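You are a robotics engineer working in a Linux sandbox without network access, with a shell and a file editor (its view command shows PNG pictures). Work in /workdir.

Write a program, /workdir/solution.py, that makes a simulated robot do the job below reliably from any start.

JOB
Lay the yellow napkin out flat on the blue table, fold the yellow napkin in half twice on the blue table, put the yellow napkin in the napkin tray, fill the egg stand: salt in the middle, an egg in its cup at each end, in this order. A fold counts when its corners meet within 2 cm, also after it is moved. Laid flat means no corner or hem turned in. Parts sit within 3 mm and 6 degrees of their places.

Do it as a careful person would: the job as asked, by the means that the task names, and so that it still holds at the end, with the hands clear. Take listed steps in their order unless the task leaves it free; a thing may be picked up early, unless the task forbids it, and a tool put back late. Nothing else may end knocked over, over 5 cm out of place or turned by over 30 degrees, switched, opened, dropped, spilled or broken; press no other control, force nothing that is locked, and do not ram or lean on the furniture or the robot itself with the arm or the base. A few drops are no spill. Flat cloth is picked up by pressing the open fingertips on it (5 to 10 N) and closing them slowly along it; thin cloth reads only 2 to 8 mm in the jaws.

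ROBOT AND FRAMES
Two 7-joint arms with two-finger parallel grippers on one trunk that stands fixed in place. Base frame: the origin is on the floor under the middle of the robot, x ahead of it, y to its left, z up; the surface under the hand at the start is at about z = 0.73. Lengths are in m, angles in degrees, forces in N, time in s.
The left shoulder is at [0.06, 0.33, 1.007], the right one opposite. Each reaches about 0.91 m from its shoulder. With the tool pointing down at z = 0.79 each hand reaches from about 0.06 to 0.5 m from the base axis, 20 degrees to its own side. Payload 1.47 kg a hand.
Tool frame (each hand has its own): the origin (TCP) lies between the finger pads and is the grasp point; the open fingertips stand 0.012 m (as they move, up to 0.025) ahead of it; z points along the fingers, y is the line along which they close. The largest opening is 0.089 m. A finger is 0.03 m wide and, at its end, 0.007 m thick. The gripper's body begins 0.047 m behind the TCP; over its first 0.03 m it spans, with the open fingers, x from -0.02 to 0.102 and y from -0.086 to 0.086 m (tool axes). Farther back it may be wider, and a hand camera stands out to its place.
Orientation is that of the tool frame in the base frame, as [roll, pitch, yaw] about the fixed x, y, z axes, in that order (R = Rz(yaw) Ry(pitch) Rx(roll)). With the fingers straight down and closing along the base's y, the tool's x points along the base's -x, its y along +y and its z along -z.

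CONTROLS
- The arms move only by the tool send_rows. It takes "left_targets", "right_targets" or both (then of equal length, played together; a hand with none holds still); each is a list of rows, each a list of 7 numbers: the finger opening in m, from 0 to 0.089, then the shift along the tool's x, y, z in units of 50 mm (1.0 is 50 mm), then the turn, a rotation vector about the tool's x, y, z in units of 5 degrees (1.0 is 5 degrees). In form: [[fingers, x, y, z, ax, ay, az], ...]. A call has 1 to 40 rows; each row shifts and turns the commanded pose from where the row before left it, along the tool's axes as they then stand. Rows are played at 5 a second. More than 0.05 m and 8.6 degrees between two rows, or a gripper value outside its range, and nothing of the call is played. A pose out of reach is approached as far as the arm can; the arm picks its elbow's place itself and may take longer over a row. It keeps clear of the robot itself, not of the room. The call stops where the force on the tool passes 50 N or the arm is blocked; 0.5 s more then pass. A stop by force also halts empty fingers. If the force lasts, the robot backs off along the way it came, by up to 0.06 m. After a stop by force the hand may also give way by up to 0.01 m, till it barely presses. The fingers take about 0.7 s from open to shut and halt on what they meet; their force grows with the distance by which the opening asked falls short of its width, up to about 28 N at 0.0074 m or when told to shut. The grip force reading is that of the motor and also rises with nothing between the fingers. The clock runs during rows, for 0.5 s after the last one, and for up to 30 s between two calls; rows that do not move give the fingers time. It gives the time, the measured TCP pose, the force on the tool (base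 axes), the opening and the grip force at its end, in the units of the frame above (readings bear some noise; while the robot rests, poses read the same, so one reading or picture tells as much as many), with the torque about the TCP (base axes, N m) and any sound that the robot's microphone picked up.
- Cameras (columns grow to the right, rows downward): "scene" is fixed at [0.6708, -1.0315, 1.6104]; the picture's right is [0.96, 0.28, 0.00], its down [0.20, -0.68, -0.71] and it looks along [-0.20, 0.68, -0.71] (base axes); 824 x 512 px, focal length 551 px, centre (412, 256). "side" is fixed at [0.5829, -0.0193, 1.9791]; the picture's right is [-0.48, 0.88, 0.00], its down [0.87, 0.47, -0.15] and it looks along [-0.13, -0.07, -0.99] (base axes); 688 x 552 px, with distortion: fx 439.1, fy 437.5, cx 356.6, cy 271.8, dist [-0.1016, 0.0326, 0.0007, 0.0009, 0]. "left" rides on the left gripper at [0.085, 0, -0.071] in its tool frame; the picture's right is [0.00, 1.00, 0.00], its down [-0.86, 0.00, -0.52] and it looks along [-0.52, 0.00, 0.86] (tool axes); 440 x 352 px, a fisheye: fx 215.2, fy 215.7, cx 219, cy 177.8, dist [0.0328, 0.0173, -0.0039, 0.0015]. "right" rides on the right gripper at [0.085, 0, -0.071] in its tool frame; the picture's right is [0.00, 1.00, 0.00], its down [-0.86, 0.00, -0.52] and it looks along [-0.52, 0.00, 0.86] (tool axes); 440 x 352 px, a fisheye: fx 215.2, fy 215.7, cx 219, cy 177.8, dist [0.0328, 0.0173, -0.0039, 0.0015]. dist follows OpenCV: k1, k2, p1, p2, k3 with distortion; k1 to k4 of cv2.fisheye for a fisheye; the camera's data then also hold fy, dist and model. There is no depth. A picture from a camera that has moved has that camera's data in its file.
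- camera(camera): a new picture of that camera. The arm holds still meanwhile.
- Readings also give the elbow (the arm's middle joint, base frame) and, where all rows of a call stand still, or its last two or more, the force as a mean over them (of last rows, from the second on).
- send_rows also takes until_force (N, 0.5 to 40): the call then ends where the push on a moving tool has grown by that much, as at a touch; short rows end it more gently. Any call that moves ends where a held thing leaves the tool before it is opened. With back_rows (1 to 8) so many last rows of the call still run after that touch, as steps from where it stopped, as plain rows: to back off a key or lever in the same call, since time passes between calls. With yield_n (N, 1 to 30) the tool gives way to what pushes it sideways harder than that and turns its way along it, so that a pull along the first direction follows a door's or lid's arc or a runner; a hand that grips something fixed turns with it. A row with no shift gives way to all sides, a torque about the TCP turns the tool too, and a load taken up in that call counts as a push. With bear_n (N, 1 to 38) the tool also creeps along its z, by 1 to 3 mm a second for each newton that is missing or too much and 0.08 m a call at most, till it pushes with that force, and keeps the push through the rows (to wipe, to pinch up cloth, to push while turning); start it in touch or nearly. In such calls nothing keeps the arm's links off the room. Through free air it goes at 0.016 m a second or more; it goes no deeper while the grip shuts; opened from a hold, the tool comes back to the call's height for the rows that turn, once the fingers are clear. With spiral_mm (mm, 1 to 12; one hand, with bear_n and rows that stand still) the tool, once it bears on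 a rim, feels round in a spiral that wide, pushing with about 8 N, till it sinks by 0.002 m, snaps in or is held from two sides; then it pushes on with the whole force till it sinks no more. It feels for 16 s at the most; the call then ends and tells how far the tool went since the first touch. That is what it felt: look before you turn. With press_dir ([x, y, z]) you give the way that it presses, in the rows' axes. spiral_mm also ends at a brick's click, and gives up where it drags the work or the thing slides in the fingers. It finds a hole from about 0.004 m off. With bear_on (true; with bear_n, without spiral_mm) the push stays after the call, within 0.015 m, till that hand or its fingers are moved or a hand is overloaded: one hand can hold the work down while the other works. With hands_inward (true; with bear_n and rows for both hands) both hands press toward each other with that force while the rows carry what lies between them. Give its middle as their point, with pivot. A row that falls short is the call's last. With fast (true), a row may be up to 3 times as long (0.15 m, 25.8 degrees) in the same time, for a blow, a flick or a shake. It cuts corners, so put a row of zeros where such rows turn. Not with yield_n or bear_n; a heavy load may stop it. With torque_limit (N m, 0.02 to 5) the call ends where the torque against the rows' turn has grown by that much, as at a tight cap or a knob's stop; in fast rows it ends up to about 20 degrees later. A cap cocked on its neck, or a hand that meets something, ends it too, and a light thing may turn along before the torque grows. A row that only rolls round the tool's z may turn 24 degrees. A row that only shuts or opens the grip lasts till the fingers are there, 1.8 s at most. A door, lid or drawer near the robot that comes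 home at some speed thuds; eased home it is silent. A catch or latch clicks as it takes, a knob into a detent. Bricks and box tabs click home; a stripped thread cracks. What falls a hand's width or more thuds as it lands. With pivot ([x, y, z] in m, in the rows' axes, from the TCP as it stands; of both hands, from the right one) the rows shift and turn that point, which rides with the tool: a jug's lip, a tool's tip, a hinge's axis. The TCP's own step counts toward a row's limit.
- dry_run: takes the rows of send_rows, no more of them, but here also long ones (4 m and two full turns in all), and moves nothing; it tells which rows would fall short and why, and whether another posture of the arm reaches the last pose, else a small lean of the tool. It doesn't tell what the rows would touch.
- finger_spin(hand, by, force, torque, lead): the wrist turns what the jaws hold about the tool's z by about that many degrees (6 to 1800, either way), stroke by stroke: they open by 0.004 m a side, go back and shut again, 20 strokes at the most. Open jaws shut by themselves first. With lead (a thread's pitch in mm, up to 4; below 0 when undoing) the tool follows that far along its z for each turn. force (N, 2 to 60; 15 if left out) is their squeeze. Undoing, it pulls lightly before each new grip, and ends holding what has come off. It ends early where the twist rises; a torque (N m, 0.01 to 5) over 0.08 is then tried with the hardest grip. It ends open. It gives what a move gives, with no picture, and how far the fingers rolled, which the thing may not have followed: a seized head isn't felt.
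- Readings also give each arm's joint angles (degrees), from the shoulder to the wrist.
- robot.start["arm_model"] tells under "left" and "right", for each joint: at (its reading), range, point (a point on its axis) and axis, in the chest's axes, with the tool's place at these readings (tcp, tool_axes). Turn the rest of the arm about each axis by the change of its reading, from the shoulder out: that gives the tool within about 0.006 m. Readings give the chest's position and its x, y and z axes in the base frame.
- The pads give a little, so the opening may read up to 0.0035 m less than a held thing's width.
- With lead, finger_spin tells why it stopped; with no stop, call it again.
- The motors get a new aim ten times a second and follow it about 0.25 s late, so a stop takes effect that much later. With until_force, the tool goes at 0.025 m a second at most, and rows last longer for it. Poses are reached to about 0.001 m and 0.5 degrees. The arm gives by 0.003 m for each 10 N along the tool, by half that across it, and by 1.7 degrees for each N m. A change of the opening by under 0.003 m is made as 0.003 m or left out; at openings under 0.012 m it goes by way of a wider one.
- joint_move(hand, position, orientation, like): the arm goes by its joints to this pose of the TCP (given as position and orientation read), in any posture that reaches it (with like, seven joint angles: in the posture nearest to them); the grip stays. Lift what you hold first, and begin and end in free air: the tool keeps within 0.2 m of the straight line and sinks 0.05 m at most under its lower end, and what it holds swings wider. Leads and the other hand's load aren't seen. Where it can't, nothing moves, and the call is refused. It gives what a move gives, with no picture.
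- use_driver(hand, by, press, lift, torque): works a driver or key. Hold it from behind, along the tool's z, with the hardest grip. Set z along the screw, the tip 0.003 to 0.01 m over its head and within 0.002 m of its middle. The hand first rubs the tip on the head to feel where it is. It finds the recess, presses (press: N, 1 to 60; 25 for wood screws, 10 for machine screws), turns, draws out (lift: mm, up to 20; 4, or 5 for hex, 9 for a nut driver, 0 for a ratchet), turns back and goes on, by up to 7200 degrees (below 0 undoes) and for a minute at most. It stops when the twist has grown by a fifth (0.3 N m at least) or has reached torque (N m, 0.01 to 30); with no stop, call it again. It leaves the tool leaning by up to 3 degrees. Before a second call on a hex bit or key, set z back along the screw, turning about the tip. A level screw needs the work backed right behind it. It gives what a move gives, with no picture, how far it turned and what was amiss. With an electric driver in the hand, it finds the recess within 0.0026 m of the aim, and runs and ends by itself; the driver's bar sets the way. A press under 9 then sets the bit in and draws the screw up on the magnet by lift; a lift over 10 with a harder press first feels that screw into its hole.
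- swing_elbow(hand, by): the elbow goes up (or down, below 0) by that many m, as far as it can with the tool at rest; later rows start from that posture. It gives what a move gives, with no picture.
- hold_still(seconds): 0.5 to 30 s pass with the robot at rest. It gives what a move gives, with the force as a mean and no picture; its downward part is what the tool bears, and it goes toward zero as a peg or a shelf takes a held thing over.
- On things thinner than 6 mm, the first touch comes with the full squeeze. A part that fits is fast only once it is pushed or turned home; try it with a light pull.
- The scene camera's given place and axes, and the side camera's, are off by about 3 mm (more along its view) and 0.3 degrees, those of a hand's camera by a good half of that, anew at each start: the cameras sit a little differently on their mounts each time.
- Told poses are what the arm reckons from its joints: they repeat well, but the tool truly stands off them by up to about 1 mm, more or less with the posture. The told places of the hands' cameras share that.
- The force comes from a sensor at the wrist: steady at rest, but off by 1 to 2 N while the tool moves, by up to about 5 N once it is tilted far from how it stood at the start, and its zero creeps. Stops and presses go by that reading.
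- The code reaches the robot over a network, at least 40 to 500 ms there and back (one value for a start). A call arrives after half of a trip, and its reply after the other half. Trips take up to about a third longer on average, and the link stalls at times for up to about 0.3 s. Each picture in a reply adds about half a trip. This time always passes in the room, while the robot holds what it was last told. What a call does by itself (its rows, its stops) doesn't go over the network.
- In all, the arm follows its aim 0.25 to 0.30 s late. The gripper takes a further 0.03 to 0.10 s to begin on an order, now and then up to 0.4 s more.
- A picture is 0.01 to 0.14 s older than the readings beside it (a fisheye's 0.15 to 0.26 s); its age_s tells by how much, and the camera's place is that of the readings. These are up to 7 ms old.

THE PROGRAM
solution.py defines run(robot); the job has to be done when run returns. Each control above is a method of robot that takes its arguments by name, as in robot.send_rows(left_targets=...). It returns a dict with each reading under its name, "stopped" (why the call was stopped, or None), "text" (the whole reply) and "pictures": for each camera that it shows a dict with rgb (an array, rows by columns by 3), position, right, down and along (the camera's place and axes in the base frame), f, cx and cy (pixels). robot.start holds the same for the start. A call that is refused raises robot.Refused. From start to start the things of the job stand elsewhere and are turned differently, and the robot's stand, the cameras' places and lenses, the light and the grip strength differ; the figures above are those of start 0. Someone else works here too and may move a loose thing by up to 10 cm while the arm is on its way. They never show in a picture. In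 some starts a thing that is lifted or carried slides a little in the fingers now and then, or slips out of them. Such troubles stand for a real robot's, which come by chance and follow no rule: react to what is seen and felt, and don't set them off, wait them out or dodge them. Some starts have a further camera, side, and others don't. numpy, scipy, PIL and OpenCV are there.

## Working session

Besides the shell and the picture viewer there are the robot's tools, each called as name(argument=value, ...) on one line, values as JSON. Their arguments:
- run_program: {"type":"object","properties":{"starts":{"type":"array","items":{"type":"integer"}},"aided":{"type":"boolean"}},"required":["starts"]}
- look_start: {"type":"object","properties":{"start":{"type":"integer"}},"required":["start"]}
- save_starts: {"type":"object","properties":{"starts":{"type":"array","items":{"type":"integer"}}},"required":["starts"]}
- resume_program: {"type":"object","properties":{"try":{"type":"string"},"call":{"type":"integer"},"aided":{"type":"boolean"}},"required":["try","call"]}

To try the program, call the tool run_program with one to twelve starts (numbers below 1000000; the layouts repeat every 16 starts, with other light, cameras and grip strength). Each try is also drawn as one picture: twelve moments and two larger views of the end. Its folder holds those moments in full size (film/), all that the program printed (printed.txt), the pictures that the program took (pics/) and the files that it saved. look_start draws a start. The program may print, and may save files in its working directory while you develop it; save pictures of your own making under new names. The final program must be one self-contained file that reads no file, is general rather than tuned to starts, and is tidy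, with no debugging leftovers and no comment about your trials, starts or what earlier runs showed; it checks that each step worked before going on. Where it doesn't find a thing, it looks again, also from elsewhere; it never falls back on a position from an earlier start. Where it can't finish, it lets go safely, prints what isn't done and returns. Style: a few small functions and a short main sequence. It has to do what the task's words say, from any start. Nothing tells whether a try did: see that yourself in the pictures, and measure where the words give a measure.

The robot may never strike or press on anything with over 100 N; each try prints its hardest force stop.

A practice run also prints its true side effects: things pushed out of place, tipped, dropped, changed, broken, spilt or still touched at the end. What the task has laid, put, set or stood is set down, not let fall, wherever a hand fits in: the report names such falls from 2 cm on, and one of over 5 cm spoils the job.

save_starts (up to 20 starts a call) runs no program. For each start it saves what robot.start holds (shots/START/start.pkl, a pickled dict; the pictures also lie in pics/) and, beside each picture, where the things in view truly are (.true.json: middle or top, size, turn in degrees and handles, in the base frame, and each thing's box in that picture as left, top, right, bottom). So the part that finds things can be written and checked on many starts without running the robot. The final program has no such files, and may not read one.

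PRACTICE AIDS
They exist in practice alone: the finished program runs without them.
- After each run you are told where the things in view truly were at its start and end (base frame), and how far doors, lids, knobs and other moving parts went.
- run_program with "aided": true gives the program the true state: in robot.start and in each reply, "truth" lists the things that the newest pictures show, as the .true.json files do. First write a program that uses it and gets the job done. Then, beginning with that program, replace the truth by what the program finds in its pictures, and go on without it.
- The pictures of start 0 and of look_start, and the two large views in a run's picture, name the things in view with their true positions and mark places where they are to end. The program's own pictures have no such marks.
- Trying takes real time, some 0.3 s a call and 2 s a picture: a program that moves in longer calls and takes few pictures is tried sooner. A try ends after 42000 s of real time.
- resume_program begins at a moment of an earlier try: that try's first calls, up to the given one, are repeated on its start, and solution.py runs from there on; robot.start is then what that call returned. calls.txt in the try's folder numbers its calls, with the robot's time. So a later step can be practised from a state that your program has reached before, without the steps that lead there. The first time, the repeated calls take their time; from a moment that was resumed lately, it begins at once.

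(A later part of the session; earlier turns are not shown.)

```bash
cd /workdir && cat src/e_place.py
```

```text
# ---------------------------------------------------------------- the table and what stands on it

SMALL = ['stand', 'holder', 'egg', 'egg', 'cup', 'cup', 'salt']
CLEAR = 0.865                                             # TCP height that passes over everything


def eye(xy, height, yaw):
    """The pose from which a hand's camera sees a place clear of its own fingers."""
    return at(xy + heading(yaw) * (0.085 - 0.27 * height), TABLE + height - 0.071), down(yaw), OPEN


class Table:
    """The table's front and left edges, and the rigid things on it."""

    def __init__(self, arms):
        arms.travel({h: ((0.33, 0.27 * SIDE[h], 1.08), down(0), OPEN) for h in HANDS})
        self.front, self.left = table_edges(arms.picture('left'))
        self.things = []
        self.survey(arms, {'left': SMALL, 'right': ['tray']})

    def spot(self, from_front, from_left):
        return np.array([self.front + from_front, self.left - from_left])

    def all(self, kind):
        return [t for t in self.things if t.kind == kind]

    def one(self, kind):
        return self.all(kind)[0]

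    def on_top(self, xy):
        return (xy[..., 0] > self.front - 0.005) & (xy[..., 0] < self.front + 0.55) & (np.abs(self.left - 0.51 - xy[..., 1]) < 0.5)

    def survey(self, arms, wanted):
        """Finds the kinds wanted of each hand's camera, from further places if need be."""
        middles = {'left': self.spot(0.18, 0.23), 'right': self.spot(0.23, 0.76)}
        for shift, yaw in (((0, 0), 0), ((0.02, 0), 90), ((-0.04, 0.08), 45), ((0.04, 0.14), 135)):
            arms.travel({h: eye(middles[h] + np.multiply(shift, (1, -SIDE[h])), 0.4, yaw * SIDE[h]) for h in wanted})
            for hand, kinds in wanted.items():
                view = Overhead(arms.picture(hand), middles[hand], 0.34)
                self.things = [t for t in self.things if t.kind not in kinds]
                self.things += find(view, kinds, self.on_top(view.xy), self.things)
            wanted = {h: kinds for h, kinds in wanted.items() if any(len(self.all(k)) < kinds.count(k) for k in kinds)}
            if not wanted:
                return
        raise Failed('not everything was found on the table')

    def room(self, xy, skip=None):
        """Free table around these places."""
        return np.min([t.gap(xy) for t in self.things if t is not skip], 0)

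    def leeway(self, points, skip=()):
        """How near these points in space come to the things, or to the cabinet at the table's left end."""
        beside = lambda t: np.abs(t.gap(points[:, :2]) + 0.003) - 0.003 if t.kind == 'tray' else t.gap(points[:, :2])
        gaps = [np.maximum(beside(t), points[:, 2] - t.top()) for t in self.things if t not in skip]
        return np.min([*gaps, np.maximum(self.left - points[:, 1], points[:, 2] - 0.9)])

    def floor(self, xy, margin, skip=()):
        """The height of what lies under these places, or within the margin of them."""
        return np.max([np.where(t.gap(xy) < margin, t.top(), TABLE) for t in self.things if t not in skip], 0)


class Patch:
    """A square of table for the napkin, with its own axes: away from the robot, and to the left."""

    def __init__(self, centre, yaw):
        self.centre, self.yaw = np.asarray(centre), yaw
        self.away, self.left = heading(yaw), heading(yaw + 90)
        self.corners = box(centre, (CLOTH, CLOTH), yaw)

    def point(self, away, left):
        return self.centre + away * self.away + left * self.left


def choose_patch(table):
    """The best place for the open napkin between the things that have to stay."""
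    centres = table.spot(0, 0) + np.mgrid[0.175:0.28:0.01, -0.58:-0.36:0.005].reshape(2, -1).T
    fixed = np.concatenate([resample(box(t.xy, BLOCKS[t.kind], t.yaw), 40) for t in table.things if t.kind in BLOCKS])
    loose = np.array([t.xy for t in table.things if t.kind not in BLOCKS])
    choices = []
    for yaw in range(-16, 17, 4):
        outside = lambda points: np.abs((points - centres[:, None]) @ np.c_[heading(yaw), heading(yaw + 90)]).max(-1) - CLOTH / 2
        depth = box((0, 0), (CLOTH, CLOTH), yaw)[:, 0].max()
        room, edge = outside(fixed).min(1), centres[:, 0] - depth - table.front
        merit = (np.minimum(room, 0.02) + 0.2 * np.minimum(room, 0.05) + np.minimum(edge, 0.02) - 0.0002 * abs(yaw)
                 - 0.002 * (outside(loose) < 0.06).sum(1) - 0.15 * np.maximum(0, centres[:, 0] + depth - 0.68))
        choices.append((merit.max(), Patch(centres[merit.argmax()], yaw)))
    return best(choices)[1]


# ---------------------------------------------------------------- moving cups, eggs and salt

DEPTH = {'cup': 0.009, 'egg': 0.018, 'salt': 0.017}       # of a thing's waist ahead of the TCP
SQUEEZE = 0.006
RIMS = {'salt': (TABLE + 0.02, 0.0165), 'cup': (TABLE + 0.02, 0.019), 'egg': (TABLE + 0.0575, 0.025)}     # of what takes each
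PROBES = np.array([(0, 0, 0), (1.6, 0, 0), (-1.6, 0, 0), (0, 1.4, 0), (0, -1.4, 0), (3.2, 0, 0), (-3.2, 0, 0)]) / 1000


def rise(arms):
    return {'left': (at(arms.position('left'), max(CLEAR, arms.position('left')[2])),)}


def look_down(arms, xy, yaw=180):
    """A picture from the left camera, right above this place."""
    p = at(xy + 0.085 * heading(yaw), CLEAR)
    arms.travel(rise(arms), {'left': (p, reaching('left', p, yaw), 0.02)}, {})
    return arms.picture('left')


def find_rim(arms, table, kind, index, yaw=180):
    """The middle of the hole or cup in the stand that is to take this kind; looks for the stand anew if it is not there."""
    for attempt in range(3):
        stand = table.one('stand')
        hole = holes(stand)[index]
        merit, centre = fit_circle(look_down(arms, hole, yaw), hole, *RIMS[kind])
        log('rim', kind, index, merit, (centre - hole) * 1000)
        if merit > 0.68:
            stand.xy += centre - hole
            return centre
        table.survey(arms, {'left': SMALL})
    raise Failed(f'the place for the {kind} in the egg stand is not to be seen')


def calibrate(arms, table):
    """Finds how the left camera sits on its mount: its error turns with the hand, the stand does not."""
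    first, second = (find_rim(arms, table, 'salt', 0, yaw) for yaw in (90, 270))
    if np.linalg.norm(second - first) < 0.014:
        arms.lens_offset['left'] += down(90).T @ at(second - first, 0) / 2
    log('lens', arms.lens_offset['left'] * 1000)


def locate(arms, table, thing):
    """Fits a thing closely from right above it, following it if it has moved; False if it is not seen."""
    others, loose = [t for t in table.things if t is not thing], [t for t in table.things if t.kind in RADIUS]
    for attempt in range(4):
        aim, pic = thing.xy, look_down(arms, thing.xy)
        view = Overhead(pic, aim, 0.2, thing.waist()[2])
        guesses = [thing] + find(view, [thing.kind], table.on_top(view.xy) & (np.linalg.norm(view.xy - aim, axis=-1) < 0.15), others)
        merit, found = best(fit_from_above(pic, guess, table.floor(guess.xy, 0, loose)) for guess in guesses)
        note_things(arms, view, [found], merit)
        vars(thing).update(vars(found))
        if np.linalg.norm(thing.xy - aim) < 0.009:
            return merit > 0.5
    return False


def still_there(arms, thing):
    view = Overhead(arms.picture('left'), thing.xy, 0.09, thing.waist()[2])
    contrast, seen = refine(view, likeness(view, thing.kind), thing)
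    log('still', contrast, (seen.xy - thing.xy) * 1000)
    return contrast > 0.15 and np.linalg.norm(seen.xy - thing.xy) < 0.008


def grasp_pose(thing, yaw, lean=0):
    """The left hand's pose for a thing, leaning over its top by so much if it lies."""
    axes = reaching('left', thing.waist() + UP * 0.02, yaw) @ turn((0, 1, 0), -lean)
    return thing.waist() + axes @ (0.006 * (lean > 0 and thing.kind == 'egg'), 0, -DEPTH[thing.kind]), axes


def grasp_yaw(table, thing, skip=None):
    """The yaw at which the left hand has the most room at a thing."""
    beneath = [t for t in table.things if t is skip or t.gap(thing.xy) < 0]

    def merit(yaw):
        p, axes = grasp_pose(thing, yaw)
        return min(0.02, table.leeway(hand_points(p, axes, 2 * RADIUS[thing.kind] + 0.022), beneath)) - 0.05 * abs(axes[2, 1]) - 2e-5 * abs(yaw - 135)
    return max([yaw for yaw in thing.yaw % 180 + np.array([0, 180]) if yaw < 325] if thing.lying else range(30, 271, 15), key=merit)


class Hold:
    """A thing in the left hand, and the hand's pose in that thing's own axes."""

    def __init__(self, arms, thing):
        hand = arms.axes('left')
        offset = hand.T @ (arms.position('left') - thing.waist()) * (1, 0, 1)
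        self.arms, self.thing, self.axes = arms, thing, thing.axes().T @ hand
        self.offset, self.body = self.axes @ offset, (thing.body() - thing.waist()) @ hand - offset

    def pose(self, goal):
        return goal.waist() + goal.axes() @ self.offset, goal.axes() @ self.axes

    def firm(self):
        return abs(self.arms.width('left') - 2 * RADIUS[self.thing.kind]) < SQUEEZE - 0.0017


def release(arms, thing):
    """Lets a thing slide out of the fingers before they open wide and rise."""
    arms.move({'left': (None, None, arms.width('left') + 0.003), 'rows': 2}, {'rows': 4},
              {'left': (None, None, 2 * RADIUS[thing.kind] + 0.015)}, {'rows': 2},
              {'left': (arms.position('left') + UP * 0.03,), 'step': 0.015}, rise(arms))


def hover(arms, thing, p, axes):
    arms.move({'left': (at(p, CLEAR), axes)},
              {'left': (at(p, max(0.82, thing.top() + 0.035)), None, 2 * RADIUS[thing.kind] + 0.022)}, {'rows': 2})


def grasp(arms, thing, p, axes):
    """Comes down round a thing and takes it; None if the fingers meet something on the way or do not hold it."""
    arms.move({'left': (p, axes)}, {'rows': 1}, step=0.005, until_force=6)
    if arms.position('left')[2] < p[2] + (0.02 if thing.lying else 0.005):
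        arms.move({'left': (None, None, 2 * RADIUS[thing.kind] - SQUEEZE)})
        hold = Hold(arms, thing)
        log('picked', thing.kind, arms.width('left'), arms.state['left_grasp_force'], arms.position('left') - p)
        if hold.firm():
            return hold
    release(arms, thing)


def pick(arms, table, thing, lean=0):
    """Looks closely and takes a thing; None if that fails."""
    for attempt in range(3):
        if not locate(arms, table, thing):
            return None
        yaw = (thing.yaw + 180) % 360 if lean and thing.lying else grasp_yaw(table, thing)
        pose = grasp_pose(thing, yaw, lean * thing.lying)
        hover(arms, thing, *pose)
        if still_there(arms, thing):
            thing.yaw = thing.yaw if thing.lying else yaw
            return grasp(arms, thing, *pose)


def carry(arms, table, hold, goal):
    """Takes what is held to just above the goal, no higher than the things on the way demand."""
    start, end = (pack('left', *pose, arms.grip['left']) for pose in ((arms.position('left'), arms.axes('left')), hold.pose(goal)))
    poses = [unpack(v) for v in np.linspace(start, end, 6 + int(np.linalg.norm((end - start)[:3]) / 0.02))]
    bodies = [np.r_[p + hold.body @ axes.T, hand_points(p, axes, opening)] for p, axes, opening in poses]
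    lifts = [(table.floor(body[:, :2], 0.012, [hold.thing]) + 0.017 - body[:, 2]).max() for body in bodies]
    lifts = ndimage.maximum_filter1d(np.maximum(lifts, 0.008), 3)
    arms.move(*({'left': (p + UP * lift, axes)} for (p, axes, _), lift in zip(poses, lifts)), step=0.025)


def lower(arms, hold, goal, shift):
    """Lowers what is held till it touches; gives how high above the goal that was."""
    p, axes = hold.pose(goal)
    p = p + axes @ shift
    arms.move({'left': (at(p, arms.position('left')[2] + 0.003 * shift.any()), axes)}, {'rows': 1})
    arms.move({'left': (p - UP * 0.012,)}, step=0.0025, until_force=3)
    log('lower', goal.kind, shift * 1000, (arms.position('left') - p) * 1000, arms.width('left'))
    return arms.position('left')[2] - p[2]


def put(arms, table, hold, goal):
    """Sets down what is held. If it does not go into its hole, after some feeling about, it is set aside instead."""
    snug = goal.foot > TABLE and goal.kind != 'egg'
    slack, high = 0.005 if snug else 0.018, np.inf
    carry(arms, table, hold, goal)
    for shift in PROBES if snug else PROBES[:1]:
        if hold.firm() and high > slack:
            high = lower(arms, hold, goal, shift)
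    held = hold.firm()
    if held and goal.foot > TABLE and not -0.006 < high < slack:
        put(arms, table, hold, spare_place(table, hold.thing))
        return False
    if held:
        vars(hold.thing).update(vars(goal))
    release(arms, goal)
    return held


def free_spot(table, merit):
    """The place on the table that the left hand reaches with the most merit."""
    grid = np.mgrid[table.front + 0.04:0.68:0.01, table.left - 0.55:table.left - 0.06:0.01].reshape(2, -1).T
    return grid[np.argmax(merit(grid) + in_reach('left', np.c_[grid, np.full(len(grid), 0.78)], down(0)))]


def spare_place(table, thing, patch=None):
    """Somewhere to leave a thing as it is: a standing egg in its holder, the rest on free table outside the patch."""
    if thing.kind == 'egg' and not thing.lying:
        hole = max(holes(table.one('holder')), key=lambda xy: min(t.gap(xy) for t in table.all('egg') if t is not thing))
        place = Thing('egg', hole, foot=SEATS['holder', 'egg'])
    else:
        def merit(xy):
            room = np.minimum(table.room(xy, thing), gap(patch.corners, xy) - 0.03 if patch else 1)
            return np.minimum(room, 0.06) - 0.01 * np.linalg.norm(xy - thing.xy, axis=1)
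        place = Thing(thing.kind, free_spot(table, merit), thing.yaw, lying=thing.lying)
    if not place.lying:
        place.yaw = grasp_yaw(table, place, thing)
    return place


def clear_patch(arms, table, patch):
    """Sets aside what stands in the napkin's way."""
    for attempt in range(10):
        thing = next((t for t in table.things if t.kind in RADIUS and t.foot == TABLE and gap(patch.corners, t.xy) < 0.06), None)
        if thing is None:
            return
        hold = pick(arms, table, thing)
        if hold:
            put(arms, table, hold, spare_place(table, thing, patch))
        table.survey(arms, {'left': SMALL})
    raise Failed('the table is not clear for the napkin')


def bench(table, thing):
    """A place with room for the hand to lean both ways over a thing that lies with its top away from the robot."""
    def merit(xy):
        room = np.min([table.room(xy + (x, y), thing) for x in np.linspace(-0.1, 0.1, 5) for y in (-0.04, 0, 0.04)], 0)
        reached = in_reach('left', np.c_[xy + (0.01, 0), np.full(len(xy), 0.77)], down(180) @ turn((0, 1, 0), -30))
        room = np.minimum(room, xy[:, 0] - table.front - 0.04)
        return np.minimum(room, 0.04) - 0.02 * np.linalg.norm(xy - thing.xy, axis=1) + reached * (xy[:, 1] < table.left - 0.11)
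    return free_spot(table, merit)


def take_upright(arms, table, thing):
    """Takes a thing so that it can be set upright. One that lies is laid on free table and taken with a leaning hand."""
    hold = pick(arms, table, thing)
    if hold and thing.lying:
        hold = put(arms, table, hold, Thing(thing.kind, bench(table, thing), lying=True)) and pick(arms, table, thing, lean=30)
        if hold and thing.kind != 'egg':
            hold = put(arms, table, hold, Thing(thing.kind, thing.xy)) and pick(arms, table, thing)
    return hold


def sits(arms, kind, rim):
    """Whether a thing of this kind shows at this place in the stand, and whether it sits squarely there."""
    pic, z = look_down(arms, rim), SEATS['stand', kind] + WIDEST[kind]
    view = Overhead(pic, rim, 0.04, z)
    merit, centre = fit_circle(pic, rim, z, RADIUS[kind])
    there = view.sample(likeness(view, kind), rim + 0.7 * RADIUS[kind] * CIRCLE).mean() > 0.35
    log('sits', kind, there, merit, (centre - rim) * 1000, seated(arms))
    return there, there and merit > 0.8 and np.linalg.norm(centre - rim) < 0.003


def lift_out(arms, table, egg):
    """Takes a leaning egg from its cup, with the fingertips above the rim, and leaves it on free table."""
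    p, axes = grasp_pose(egg, egg.yaw)
    hover(arms, egg, p, axes)
    hold = grasp(arms, egg, p + UP * 0.0075, axes)
    if not hold:
        raise Failed('an egg leans in its cup')
    put(arms, table, hold, Thing('egg', bench(table, egg), egg.yaw))


def seat(arms, table, kind, index):
    """Brings a thing of this kind to its place in the stand and looks at whether it sits there."""
    rim, stand = find_rim(arms, table, kind, index), table.one('stand')
    choose = max if index == 2 else min
    thing = choose(table.all(kind), key=lambda t: np.linalg.norm(t.xy - holes(stand)[1]))
    hold = take_upright(arms, table, thing)
    if not hold:
        return False
    put(arms, table, hold, Thing(kind, rim, stand.yaw % 180 - 90 * thing.lying, SEATS['stand', kind]))
    there, square = sits(arms, kind, rim)
    if there:
        vars(thing).update(vars(Thing(kind, rim, stand.yaw % 180 + 90, SEATS['stand', kind])))
    if there and not square and kind == 'egg':
        lift_out(arms, table, thing)
    return square


def fill_stand(arms, table):
    arms.travel({'right': aside('right', (0, table.left - 0.4))})
    table.survey(arms, {'left': SMALL})
    for kind, index in (('salt', 0), ('cup', 1), ('cup', 2), ('egg', 1), ('egg', 2)):
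        for attempt in range(5):
            done = seat(arms, table, kind, index)
            log('SEAT', kind, index, done, seated(arms))
            if done:
                break
            table.survey(arms, {'left': ['stand'] + [kind] * SMALL.count(kind)})
        else:
            raise Failed(f'the {kind} is not in its place in the egg stand')
```

```bash
cd /workdir && cat src/f_napkin.py src/g_cloth.py
```

```text
# ---------------------------------------------------------------- reading the napkin

STRIPE = 0.025
STRIPE_MARGINS = (0.017, 0.042)         # between the outer stripes and their hems
INSET = 0.015                           # from a corner to the middle of the fingers

# A place to pinch: its index on the rim, how surely it is a corner of the cloth, and how far it stands out.
Site = collections.namedtuple('Site', 'index xy inward corner tip')


def normal(v):
    return np.array([-v[1], v[0]])


def meeting(p, u, q, v):
    """Where the line through p along u meets the line through q along v."""
    return p + u * cross(q - p, v) / cross(u, v)


class Outline:
    """The napkin as seen from above: its rim, counterclockwise, and its white stripes."""

    def __init__(self, view, mask):
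        self.view, self.rim = view, trace(view, mask)
        self.middle = view.xy[mask].mean(0)
        self.spread = cv2.contourArea(self.rim.astype(np.float32)) / CLOTH ** 2
        self.white = (view.yellow < 0.66 * np.percentile(view.yellow[mask], 70)).astype(np.float32)
        back, ahead = self.rim - np.roll(self.rim, 14, 0), np.roll(self.rim, -14, 0) - self.rim
        self.bend = np.degrees(np.arctan2(cross(back, ahead), (back * ahead).sum(1)))
        self.tips = np.flatnonzero((self.bend == ndimage.maximum_filter1d(self.bend, 25, mode='wrap')) & (self.bend > 33))

    def nearest(self, xy):
        return self.rim[np.linalg.norm(self.rim - xy, axis=1).argmin()]

    def walk(self, i, way):
        return self.rim[(i + way * np.arange(400)) % len(self.rim)]

    def stripe_beside(self, points, inward):
        """How well a stripe runs along these points at one of the margins that it keeps from a hem."""
        near = np.linspace(0.002, 0.006, 3)
        margins = np.add.outer(STRIPE_MARGINS, (-0.002, 0, 0.002)).reshape(-1, 1, 1, 1)
        inner, outer = (self.view.sample(self.white, points + (margins + offsets[:, None, None]) * inward).mean((1, 2))
                        for offsets in (np.r_[near, STRIPE - near], np.r_[-near, STRIPE + near]))
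        return (inner - outer).max()

    def corner(self, i):
        """How surely a tip is a corner of the cloth: square, with a stripe along one of its hems."""
        ahead, back = self.walk(i, 1), self.walk(i, -1)
        flanks = unit(ahead[40] - ahead[8]), unit(back[40] - back[8])
        if abs(flanks[0] @ flanks[1]) > 0.32:
            return 0.0
        apex = meeting(ahead[8], flanks[0], back[8], flanks[1])
        match = max(self.stripe_beside(apex + np.outer(np.arange(0.008, 0.06, 0.003), a), b) for a, b in (flanks, flanks[::-1]))
        return ramp(match, 0.45, 0.7) * ramp(np.linalg.norm(apex - self.rim[i]), 0.016, 0.007)

    def hem(self, i, j):
        """How surely the rim from i to j is one hem: straight, with the stripes beside it or square to it."""
        count, chord = (j - i) % len(self.rim), self.rim[j] - self.rim[i]
        straight = ramp(np.linalg.norm(chord) * 1000 / max(count, 1), 0.88, 0.96)
        if not straight or not 80 < count < 370:
            return 0.0
        points, inward = self.walk(i, 1)[6:count - 6:4], normal(unit(chord))
        band = self.view.sample(self.white, points + np.arange(0.005, 0.05, 0.004)[:, None, None] * inward)
        square = band.mean(0).var() / (band.var() + 0.02)
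        return straight * max(0.15, ramp(self.stripe_beside(points, inward), 0.25, 0.6), 0.8 * ramp(square, 0.4, 0.7))

    def sites(self):
        sites, step = [], round(INSET * 1000)
        for i in self.tips:
            ahead, back, corner, tip = self.walk(i, 1), self.walk(i, -1), self.corner(i), ramp(self.bend[i], 30, 100)
            sites += [Site(i, flank[step], way * normal(unit(flank[42] - flank[6])), corner, 0.6 * tip) for way, flank in ((1, ahead), (-1, back))]
            if self.bend[i] > 55:
                sites.append(Site(i, ahead[0], unit(ahead[25] + back[25] - 2 * ahead[0]), corner, tip))
        for i in range(0, len(self.rim), 18):
            if np.abs(np.roll(self.bend, 16 - i)[:33]).max() < 33:
                sites.append(Site(i, self.rim[i], normal(unit(self.walk(i, 1)[14] - self.walk(i, -1)[14])), 0.0, 0.0))
        return sites

    def worth(self, a, b):
        """How much holding these two sites promises to open the napkin, and whether they end one whole hem."""
        a, b = (a, b) if (b.index - a.index) % len(self.rim) < len(self.rim) / 2 else (b, a)
        chord, hem = self.rim[b.index] - self.rim[a.index], self.hem(a.index, b.index)
        length, across = np.linalg.norm(chord), ramp(min(s.inward @ normal(unit(chord)) for s in (a, b)), 0.5, 0.9)
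        whole = hem * across * ramp(length, CLOTH - 0.03, CLOTH - 0.012) * (length < CLOTH + 0.015) * ramp(min(a.tip, b.tip), 0.2, 0.4)
        doubled = hem * min(a.corner, b.corner) * (length < CLOTH - 0.03)
        ends = sum(0.8 * s.corner + 0.3 * s.tip for s in (a, b)) * (1 - 0.7 * doubled)
        return ends + min(length, 0.33) / 0.3 + (1.5 * hem + 2 * whole) * (0.7 + 0.3 * across), whole > 0.3

    def quadrangle(self):
        """The corners of the four lines that fit the rim best, counterclockwise."""
        rough = cv2.boxPoints(cv2.minAreaRect(self.rim.astype(np.float32)))
        rough = rough[::1 if cross(rough[1] - rough[0], rough[2] - rough[1]) > 0 else -1]
        lines = []
        for a, b in zip(rough, np.roll(rough, -1, 0)):
            share = (self.rim - a) @ (b - a) / ((b - a) @ (b - a))
            side = self.rim[(np.abs(share - 0.5) < 0.36) & (cross(unit(b - a), self.rim - self.middle) < 0)]
            lines.append(cv2.fitLine(side.astype(np.float32), cv2.DIST_L1, 0, 1e-4, 1e-3).reshape(2, 2))
        return np.array([meeting(p, u, q, v) for (u, p), (v, q) in zip(np.roll(lines, 1, 0), lines)], float)

    def facing(self, way):
        """The corners, counterclockwise, beginning with the side that faces this way."""
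        corners = self.quadrangle()
        sides = np.roll(corners, -1, 0) - corners
        return np.roll(corners, -np.argmax([cross(way, unit(side)) for side in sides]), 0)

    def sides(self):
        corners = self.quadrangle()
        return np.linalg.norm(np.roll(corners, -1, 0) - corners, axis=1)

    def blunt(self):
        return np.array([np.linalg.norm(self.rim - corner, axis=1).min() for corner in self.quadrangle()])

    def is_flat(self, slack=0.0):
        return self.spread > 0.95 - 3 * slack and self.sides().min() > CLOTH - 0.016 - slack and self.blunt().max() < 0.009 + slack

    def misfit(self, folds):
        """How far the rim is from the rectangle that so many true folds leave."""
        excess = np.sort(self.sides()) - CLOTH / np.repeat([1 + (folds > 0), 1 + (folds > 1)], 2) - 0.003
        return max(excess.max(), -0.6 * excess.min(), self.blunt().max(), 0.1 * (0.97 - self.spread * 2 ** folds))


def aside(hand, xy):
    return at((0.38, xy[1] + SIDE[hand] * 0.3), 1.06), down(270 * SIDE[hand]), OPEN


def view_napkin(arms, table, xy, z=TABLE):
    """Looks from above, and again from elsewhere while the napkin is not wholly in view."""
    others = [table.spot(0.2, 0.5), table.spot(0.2, 0.25), table.spot(0.2, 0.75)]
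    for attempt in range(5):
        xy = np.clip(xy, table.spot(0.1, 0.8), table.spot(0.26, 0.25))
        arms.settle({'right': eye(xy, 0.42, -270), 'left': aside('left', (0, min(xy[1], table.left - 0.4)))})
        view = Overhead(arms.picture('right'), xy, 0.32, z)
        mask = napkin_mask(view, table.things) & (view.xy[..., 0] > table.front - 0.03)
        if mask.sum() < 3000:
            xy = others[attempt % 3]
            continue
        outline = Outline(view, mask)
        note(arms, outline)
        if np.abs(outline.rim[:, 1] - xy[1]).max() < 0.22 or np.abs(outline.middle[1] - xy[1]) < 0.03:
            return outline
        xy = outline.middle
    raise Failed('the napkin is not in view')


def calibrate_right(arms, xy):
    """Finds how the right camera sits on its mount: its error turns with the hand, the napkin does not."""
    views = []
    for yaw, half in ((-90, 0.1), (-270, 0.085)):
        p = at(np.clip(xy, (0.4, -0.4), (0.52, -0.1)) + 0.085 * heading(yaw), 1.06)
        arms.travel({'right': (p, down(yaw), OPEN)})
        views.append(Overhead(arms.picture('right'), xy, half).yellow)
    match = ndimage.zoom(cv2.matchTemplate(*views, cv2.TM_CCOEFF_NORMED), 121 / 31, order=3)
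    shift = (np.array(np.unravel_index(match.argmax(), match.shape)) - 60) / 4000
    if match.max() > 0.8:
        arms.lens_offset['right'] += down(-270).T @ at(shift, 0) / 2
    log('lens right', arms.lens_offset['right'] * 1000, match.max())


def near_corner(arms, table, hand, expected, way):
    """The napkin's corner beside this hand, at the end from which this way leads; None if it is not near the place."""
    view = Overhead(arms.picture(hand), expected, 0.11)
    inward, steps = -SIDE[hand] * normal(way), np.arange(-0.05, 0.08, 0.001)
    cloth = view.sample(napkin_mask(view, table.things).astype(np.float32), expected + steps[:, None, None] * way + steps[:, None] * inward) > 0.5
    i, j = np.unravel_index(np.where(cloth, np.add.outer(steps, steps), 1).argmin(), cloth.shape)
    if min(i, j) < 10 or max(i, j) > 90:
        return None
    return expected + np.median(steps[cloth[:, j + 8:j + 36].argmax(0)]) * way + np.median(steps[cloth[i + 8:i + 32].argmax(1)]) * inward


def is_unmoved(arms, hand, outline, xy):
    """Whether this hand's camera shows the napkin's rim near this place where the outline has it."""
    view = Overhead(arms.picture(hand), xy, 0.09)
    drawn, near = view.covered(outline.rim), np.linalg.norm(view.xy - xy, axis=-1) < 0.045
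    seen = napkin_mask(view) & near
    overlap = (drawn & seen).sum() / (drawn & near | seen).sum()
    log('unmoved', overlap)
    return overlap > 0.6


# ---------------------------------------------------------------- handling cloth

HELD = 0.0011           # the jaws read more than this with cloth between them
MARGIN = 0.008          # from the cloth's edge to the finger that starts outside it
HEM_BITE = 0.026
# Ways to let go: the opening, then the hand's distances from the end and its heights as it leaves.
STROKE = 0.03, (-0.013, 0.003), (-0.05, 0.003), (-0.05, 0.04), (-0.05, 0.11)
LOOSEN = 0.045, (-0.019, 0.004), (-0.019, 0.012), (-0.019, 0.04), (-0.019, 0.11)
LEANS = Rotation.from_euler('YX', sorted(itertools.product(range(-25, 46, 5), (0, -4, 4, -8, 8)),
                                         key=lambda lean: abs(lean[0]) + 4 * abs(lean[1])), degrees=True).as_matrix()


def tips_at(xy, height, axes, opening):
    """The pose that puts the fingertips over this place, with the hand's lowest point so high above the table."""
    p = at(xy, 0) - TIPS * axes[:, 2]
    return p + UP * (TABLE + height - hand_points(p, axes, opening)[:, 2].min()), axes, opening


class Grip:
    """A pinch across the cloth's edge: one finger starts just outside it, the other stands a bite inside."""

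    def __init__(self, hand, site, yaw, bite):
        self.hand, self.site, self.yaw, self.bite = hand, site, yaw, bite
        self.opening, self.start, self.xy = bite + MARGIN, site.xy + site.inward * (bite - MARGIN) / 2, site.xy + site.inward * bite
        self.beyond, choices = self.xy + 0.3 * self.opening * site.inward, down(yaw) @ LEANS
        reached = np.all([in_reach(hand, at(xy, TABLE) - TIPS * choices[..., 2], choices) for xy in (self.start, self.beyond)], 0)
        self.axes, self.reached = choices[reached.argmax()], reached.any()

    def pose(self, xy, height, opening):
        """The hand over this place; of leaning fingers, the low corners count."""
        return tips_at(xy - self.axes[:2, 0] * np.clip(-0.03 * self.axes[2, 0], -0.01, 0.01), height, self.axes, opening)

    def open(self, height):
        return self.pose(self.start, height, self.opening)

    def shut(self, height):
        return self.pose(self.xy, height, 0.0)

    def lifted(self):
        return self.pose(self.beyond, 0.025, 0.0)

    def cost(self, table):
        room, outer = table.leeway(hand_points(*self.open(0))), self.site.xy - MARGIN * self.site.inward
        if not self.reached or room < 0.002 or outer[0] < table.front + 0.006:
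            return np.inf
        return 4 * abs(self.axes[2, 1]) + 0.6 * abs(self.axes[2, 0]) + 60 * max(0, 0.009 - room)


def grips_at(table, hand, site, bite):
    """The ways in which this hand can pinch at a site, each with its cost."""
    yaws = SIDE[hand] * ((SIDE[hand] * (bearing(site.inward) + 90) + 5) % 180 - 5 + np.array([0, 180]))
    grips = [Grip(hand, site, yaw, bite) for yaw in yaws if abs(yaw) < 335 and wrist_allows(hand, site.xy, yaw)]
    return [(cost, grip) for cost, grip in ((grip.cost(table), grip) for grip in grips) if cost < np.inf]


class Bar:
    """One or two grips that move as a whole; facing along its yaw, the left hand is on the left."""

    def __init__(self, grips, yaw=None):
        self.grips, self.hands = grips, [g.hand for g in grips]
        self.middle, self.span = np.mean([g.xy for g in grips], 0), np.linalg.norm(grips[0].xy - grips[-1].xy)
        self.yaw = (bearing(grips[0].xy - grips[1].xy) + 90) % 360 - 180 if yaw is None else yaw

    def each(self, pose):
        return {g.hand: pose(g) for g in self.grips}

    def pose(self, middle, height, yaw, opening=0.0):
        """The hands with the bar's middle over this place."""
        def pose(g):
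            xy = middle + turn(UP, yaw - self.yaw)[:2, :2] @ unit(g.xy - self.middle) * self.span / 2
            return tips_at(xy, height, reaching(g.hand, at(xy, TABLE + TIPS + height), g.yaw + yaw - self.yaw), opening)
        return self.each(pose)

    def is_roomy(self):
        """Whether the two hands and the cameras that lie between them keep apart."""
        cameras = sum(max(0, SIDE[g.hand] * heading(g.yaw - self.yaw)[1]) for g in self.grips)
        return abs(self.yaw) < 115 and self.span > 0.12 + max(0.05 * cameras, 0.03 * cameras + 0.085 * ramp(abs(self.yaw), 40, 80))

    def can_turn(self, yaw, xy):
        return all(-8 < SIDE[g.hand] * (g.yaw + yaw - self.yaw) < 335 and wrist_allows(g.hand, xy, g.yaw + yaw - self.yaw) for g in self.grips)

    def laying(self, end, yaw, way, path, release, floor=0.0):
        """Poses that lead along this way to the end and let go there."""
        opening, *leaving = release
        return [self.pose(end - back * way, floor + height, yaw, width)
                for steps, width in (((*path, (0, 0.005)), 0.0), (leaving, opening)) for back, height in steps]

    def can(self, arms, table, legs):
        """Whether the hands reach the cloth and then these poses, clear of each other and of the things."""
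        above, on = (self.each(lambda g: g.open(height)) for height in (0.12, 0))
        return all(is_clear(table, leg) for leg in (on, *legs)) and arms.can(above, on, self.each(Grip.lifted), *legs[:-3])


def is_clear(table, poses):
    """Whether hands in these poses are clear of the things and of each other."""
    bodies = [hand_points(*pose) for pose in poses.values()]
    return table.leeway(np.concatenate(bodies)) > 0.002 and (len(bodies) == 1 or spatial.distance.cdist(*bodies).min() > 0.012)


def holding(arms, hands):
    return [h for h in hands if arms.width(h) > HELD]


def let_go(arms, hands):
    arms.move({'rows': 2, **{h: (None, None, 0.035) for h in hands}}, {'step': 0.02, **{h: (arms.position(h) + UP * 0.04,) for h in hands}},
              {h: (at(arms.position(h), max(CLEAR, arms.position(h)[2] + 0.04)),) for h in hands})


def approach(arms, patch, bar):
    """Brings the bar's hands over their sites, and the other hand out of the way. Gives whether they got there."""
    make_room(arms, patch, bar)
    return not arms.travel(bar.each(lambda g: g.open(0.12)))


def make_room(arms, patch, bar):
    for hand in set(HANDS) - set(bar.hands):
        arms.travel({hand: (at(arms.position(hand), max(arms.position(hand)[2] + 0.03, CLEAR)), None, OPEN)}, {hand: aside(hand, patch.centre)})


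def bear_down(arms, poses, force):
    """Lowers the hands to poses on the table and presses; False, with the hands raised, if they meet something on the way."""
    def lifted(height):
        return {h: (p + UP * height, *rest) for h, (p, *rest) in poses.items()}
    if not arms.move(lifted(0.03)):
        arms.move(lifted(0.004), step=0.005, until_force=8)
    if max(np.linalg.norm(arms.position(h) - pose[0]) for h, pose in poses.items()) > 0.013:
        log('BLOCKED', [arms.position(h) - pose[0] for h, pose in poses.items()])
        arms.move(lifted(0.12))
        return False
    arms.move({'rows': 5, **{h: () for h in poses}}, bear_n=force)
    return True


def pinch(arms, bar, force=10):
    """Presses on the cloth, gathers it between the fingers and lifts it a little. Gives the grips that failed, and then lets go."""
    if not bear_down(arms, bar.each(lambda g: g.open(0)), force):
        return bar.grips
    closing = bar.each(lambda g: (arms.position(g.hand) + at(g.xy - g.start, 0), None, 0.0))
    arms.move({'rows': round(bar.grips[0].opening / 0.005), **closing}, bear_n=force)
    widths = np.array([arms.width(h) for h in bar.hands])
    arms.move(bar.each(lambda g: g.lifted()[:1]), step=0.012)
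    log('pinch', [(g.hand[0], np.round(g.xy, 3).tolist(), round(g.yaw), np.round(g.axes[2, :2], 2).tolist()) for g in bar.grips], widths, np.array([arms.width(h) for h in bar.hands]))
    failed = [g for g in bar.grips if not HELD < arms.width(g.hand) < 0.02]
    if failed:
        arms.move(bar.each(lambda g: g.shut(0.012)[:2]), step=0.015)
        arms.move({**bar.each(lambda g: g.open(0.012)), 'rows': 4}, {**bar.each(lambda g: g.open(0.04)), 'step': 0.02}, bar.each(lambda g: g.open(0.12)))
    return failed


def lifting(bar, over, goal, yaw, hang):
    """Poses that raise the napkin over this place and take it, turning, to the goal."""
    stages = (0.7 * bar.middle + 0.3 * over, 0.4, 0), (0.3 * bar.middle + 0.4 * over + 0.3 * goal, 0.8, 0.25), ((over + goal) / 2, 1, 0.6), (goal, 1, 1)
    return [bar.pose(xy, share * (hang + 0.01), bar.yaw + part * (yaw - bar.yaw)) for xy, share, part in stages]


def stretch(arms, bar, middle, height, yaw, span):
    """Draws the hands apart to this span, or till the cloth between them is taut."""
    if span > bar.span + 0.006:
        bar.span = span
        arms.move(bar.pose(middle, height, yaw), step=0.005, until_force=2)
        tips = [arms.position(h) + TIPS * arms.axes(h)[:, 2] for h in HANDS]
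        bar.span = min(span, np.linalg.norm(tips[0] - tips[1]) - 0.005 * bool(arms.state['stopped']))
    log('stretched', bar.span, [arms.width(h) for h in HANDS])


def lay(arms, legs):
    *path, end, opened, stroked, raised, clear = legs
    arms.move(*path, {**end, 'step': 0.015}, {'rows': 1}, step=0.035)
    log('tips', np.array([arms.position(h) + TIPS * arms.axes(h)[:, 2] for h in end]), [arms.width(h) for h in end])
    log('forces', *(arms.state[h + '_force'] for h in end), *(arms.state[h + '_torque'] for h in end), *(arms.position(h) - end[h][0] for h in end))
    arms.move({**opened, 'rows': 2}, {'rows': 1})
    log('opened', *(arms.position(h) - opened[h][0] for h in end), *(arms.state[h + '_force'] for h in end))
    LAST_TEXT[:] = [arms.state['text']]
    arms.move({**stroked, 'step': 0.01}, {**raised, 'step': 0.02}, clear)


# ---------------------------------------------------------------- laying the napkin out

def spreading(table, patch, bar, whole, toward):
    """How far the napkin hangs from this bar, where the bar starts to lay it in the patch, and its poses from there.

    It is laid toward the robot, or else away from it, so that its free end is drawn over the table's front edge.
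    """
    hang = np.hypot(CLOTH, 0 if whole else CLOTH - 2 * INSET - bar.span) - bar.grips[0].bite
    side = sum(SIDE[g.hand] * g.site.corner for g in bar.grips) * max(0, 0.12 - bar.span / 2) * (bar.span > 0)
    if toward:
        way, end = -patch.away, patch.point(0.025 - CLOTH / 2, 0)
        path = (hang + 0.04, hang + 0.01), (hang - 0.04, hang - 0.04), (0.04, 0.03)
    else:
        way, end = patch.away, patch.point(min(hang + 0.01 - CLOTH / 2, 0.76 - patch.centre[0]), side)
        back = min(hang + 0.08, end[0] - table.front + 0.04)
        path = (back, hang + 0.01), (back - 0.02, hang - 0.08), (0.04, 0.03)
    trails_inward = cloth_ahead(bar) * (way @ patch.away) < 0
    return hang, end - path[0][0] * way, bar.laying(end, patch.yaw, way, path, LOOSEN if trails_inward else STROKE)


def cloth_ahead(bar):
    """1 if the cloth lies ahead of the bar's grips, -1 if it lies behind them."""
    return np.mean([g.site.inward for g in bar.grips], 0) @ heading(bar.yaw)


def bars(table, patch, outline, avoid, chance):
    """Ways to take hold of the napkin: (how much it promises to open it, the bar, whether that holds a whole hem)."""
    sites, bite = outline.sites(), 0.04 if outline.spread < 0.35 else 0.032 if outline.spread < 0.75 else HEM_BITE
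    luck = [chance() - 1.5 * sum(np.linalg.norm(s.xy - xy) < 0.02 for xy in avoid)
            - 0.4 * ramp((s.xy - patch.centre) @ patch.away, 0.06, 0.14) * (1 - s.corner) for s in sites]
    options = {h: [grips_at(table, h, site, bite) for site in sites] for h in HANDS}
    for i, j in itertools.combinations(range(len(sites)), 2):
        if 0.12 < np.linalg.norm(sites[i].xy - sites[j].xy) < 0.35:
            worth, whole = outline.worth(sites[i], sites[j])
            for left, right in ((i, j), (j, i)):
                for (cost, a), (more, b) in itertools.product(options['left'][left], options['right'][right]):
                    bar = Bar([a, b])
                    if bar.is_roomy() and bar.can_turn(patch.yaw, patch.centre):
                        yield worth + luck[i] + luck[j] - cost - more - abs(bar.yaw) / 200 - 0.2 * whole * cloth_ahead(bar), bar, whole
    for hand, (i, site) in itertools.product(HANDS, enumerate(sites)):
        for cost, grip in options[hand][i]:
            yield 0.8 * site.corner + 0.3 * site.tip + luck[i] - cost - 0.5, Bar([grip], patch.yaw), False


def choose_bar(arms, table, patch, outline, choices, may_come_back):
    """The best of these bars that the arms can work, whether it holds a whole hem, and whether to lay toward the robot."""
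    budget = {1: 8, 2: 24}
    for merit, bar, whole in sorted(choices, key=lambda choice: -choice[0]):
        toward = may_come_back and whole and cloth_ahead(bar) > 0.5
        if budget[len(bar.grips)] and is_clear(table, bar.each(lambda g: g.open(0))):
            budget[len(bar.grips)] -= 1
            hang, start, legs = spreading(table, patch, bar, whole, toward)
            if bar.can(arms, table, lifting(bar, outline.middle, start, patch.yaw, hang) + legs):
                log('BAR', merit, 'whole' if whole else '', 'toward' if toward else '', round(bar.yaw), bar.span, [round(float(g.site.corner), 2) for g in bar.grips], 'facing', cloth_ahead(bar), budget)
                mark(outline, bar)
                return bar, whole, toward
    raise Failed('there is no room to take hold of the napkin')


def spread(arms, table, patch, outline, bar, whole=False, toward=False, force=10):
    """Lifts the napkin, draws it taut and lays it down. Gives the grips that failed to take hold."""
    failed = pinch(arms, bar, force) if approach(arms, patch, bar) else bar.grips
    if failed:
        return failed
    hang, start, _ = spreading(table, patch, bar, whole, toward)
    arms.move(*lifting(bar, outline.middle, start, patch.yaw, hang), step=0.04)
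    if len(holding(arms, bar.hands)) == 2:
        stretch(arms, bar, start, hang + 0.01, patch.yaw, CLOTH - 2 * INSET if whole else min(bar.span + 0.2, CLOTH - 0.012))
    lay_down(arms, table, patch, bar, whole, toward)
    return []


def lay_down(arms, table, patch, bar, whole, toward):
    """Lays the napkin in the patch with those of the bar's hands that still hold it."""
    held = [g for g in bar.grips if g.hand in holding(arms, bar.hands)]
    if not held:
        return let_go(arms, bar.hands)
    if len(held) < len(bar.grips):
        log('LOST ONE')
        bar, whole, toward = Bar(held, bar.yaw), False, False
        make_room(arms, patch, bar)
    lay(arms, spreading(table, patch, bar, whole, toward)[2])


def lay_flat(arms, table, patch, outline):
    """Spreads the napkin again and again till it lies flat; gives its outline."""
    avoid, toward, rng = [], False, np.random.default_rng(0)
    for attempt in range(9):
        if outline.is_flat(0.002 * max(0, attempt - 3)):
            return outline
        choices = bars(table, patch, outline, avoid, lambda: rng.uniform(0, 0.2))
        bar, whole, toward = choose_bar(arms, table, patch, outline, choices, not toward)
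        failed = spread(arms, table, patch, outline, bar, whole, toward)
        avoid, toward = (avoid + [g.site.xy for g in failed], False) if failed else ([], toward)
        outline = view_napkin(arms, table, patch.centre)
    if not outline.is_flat(0.012):
        raise Failed('the napkin does not lie flat')
    return outline
```

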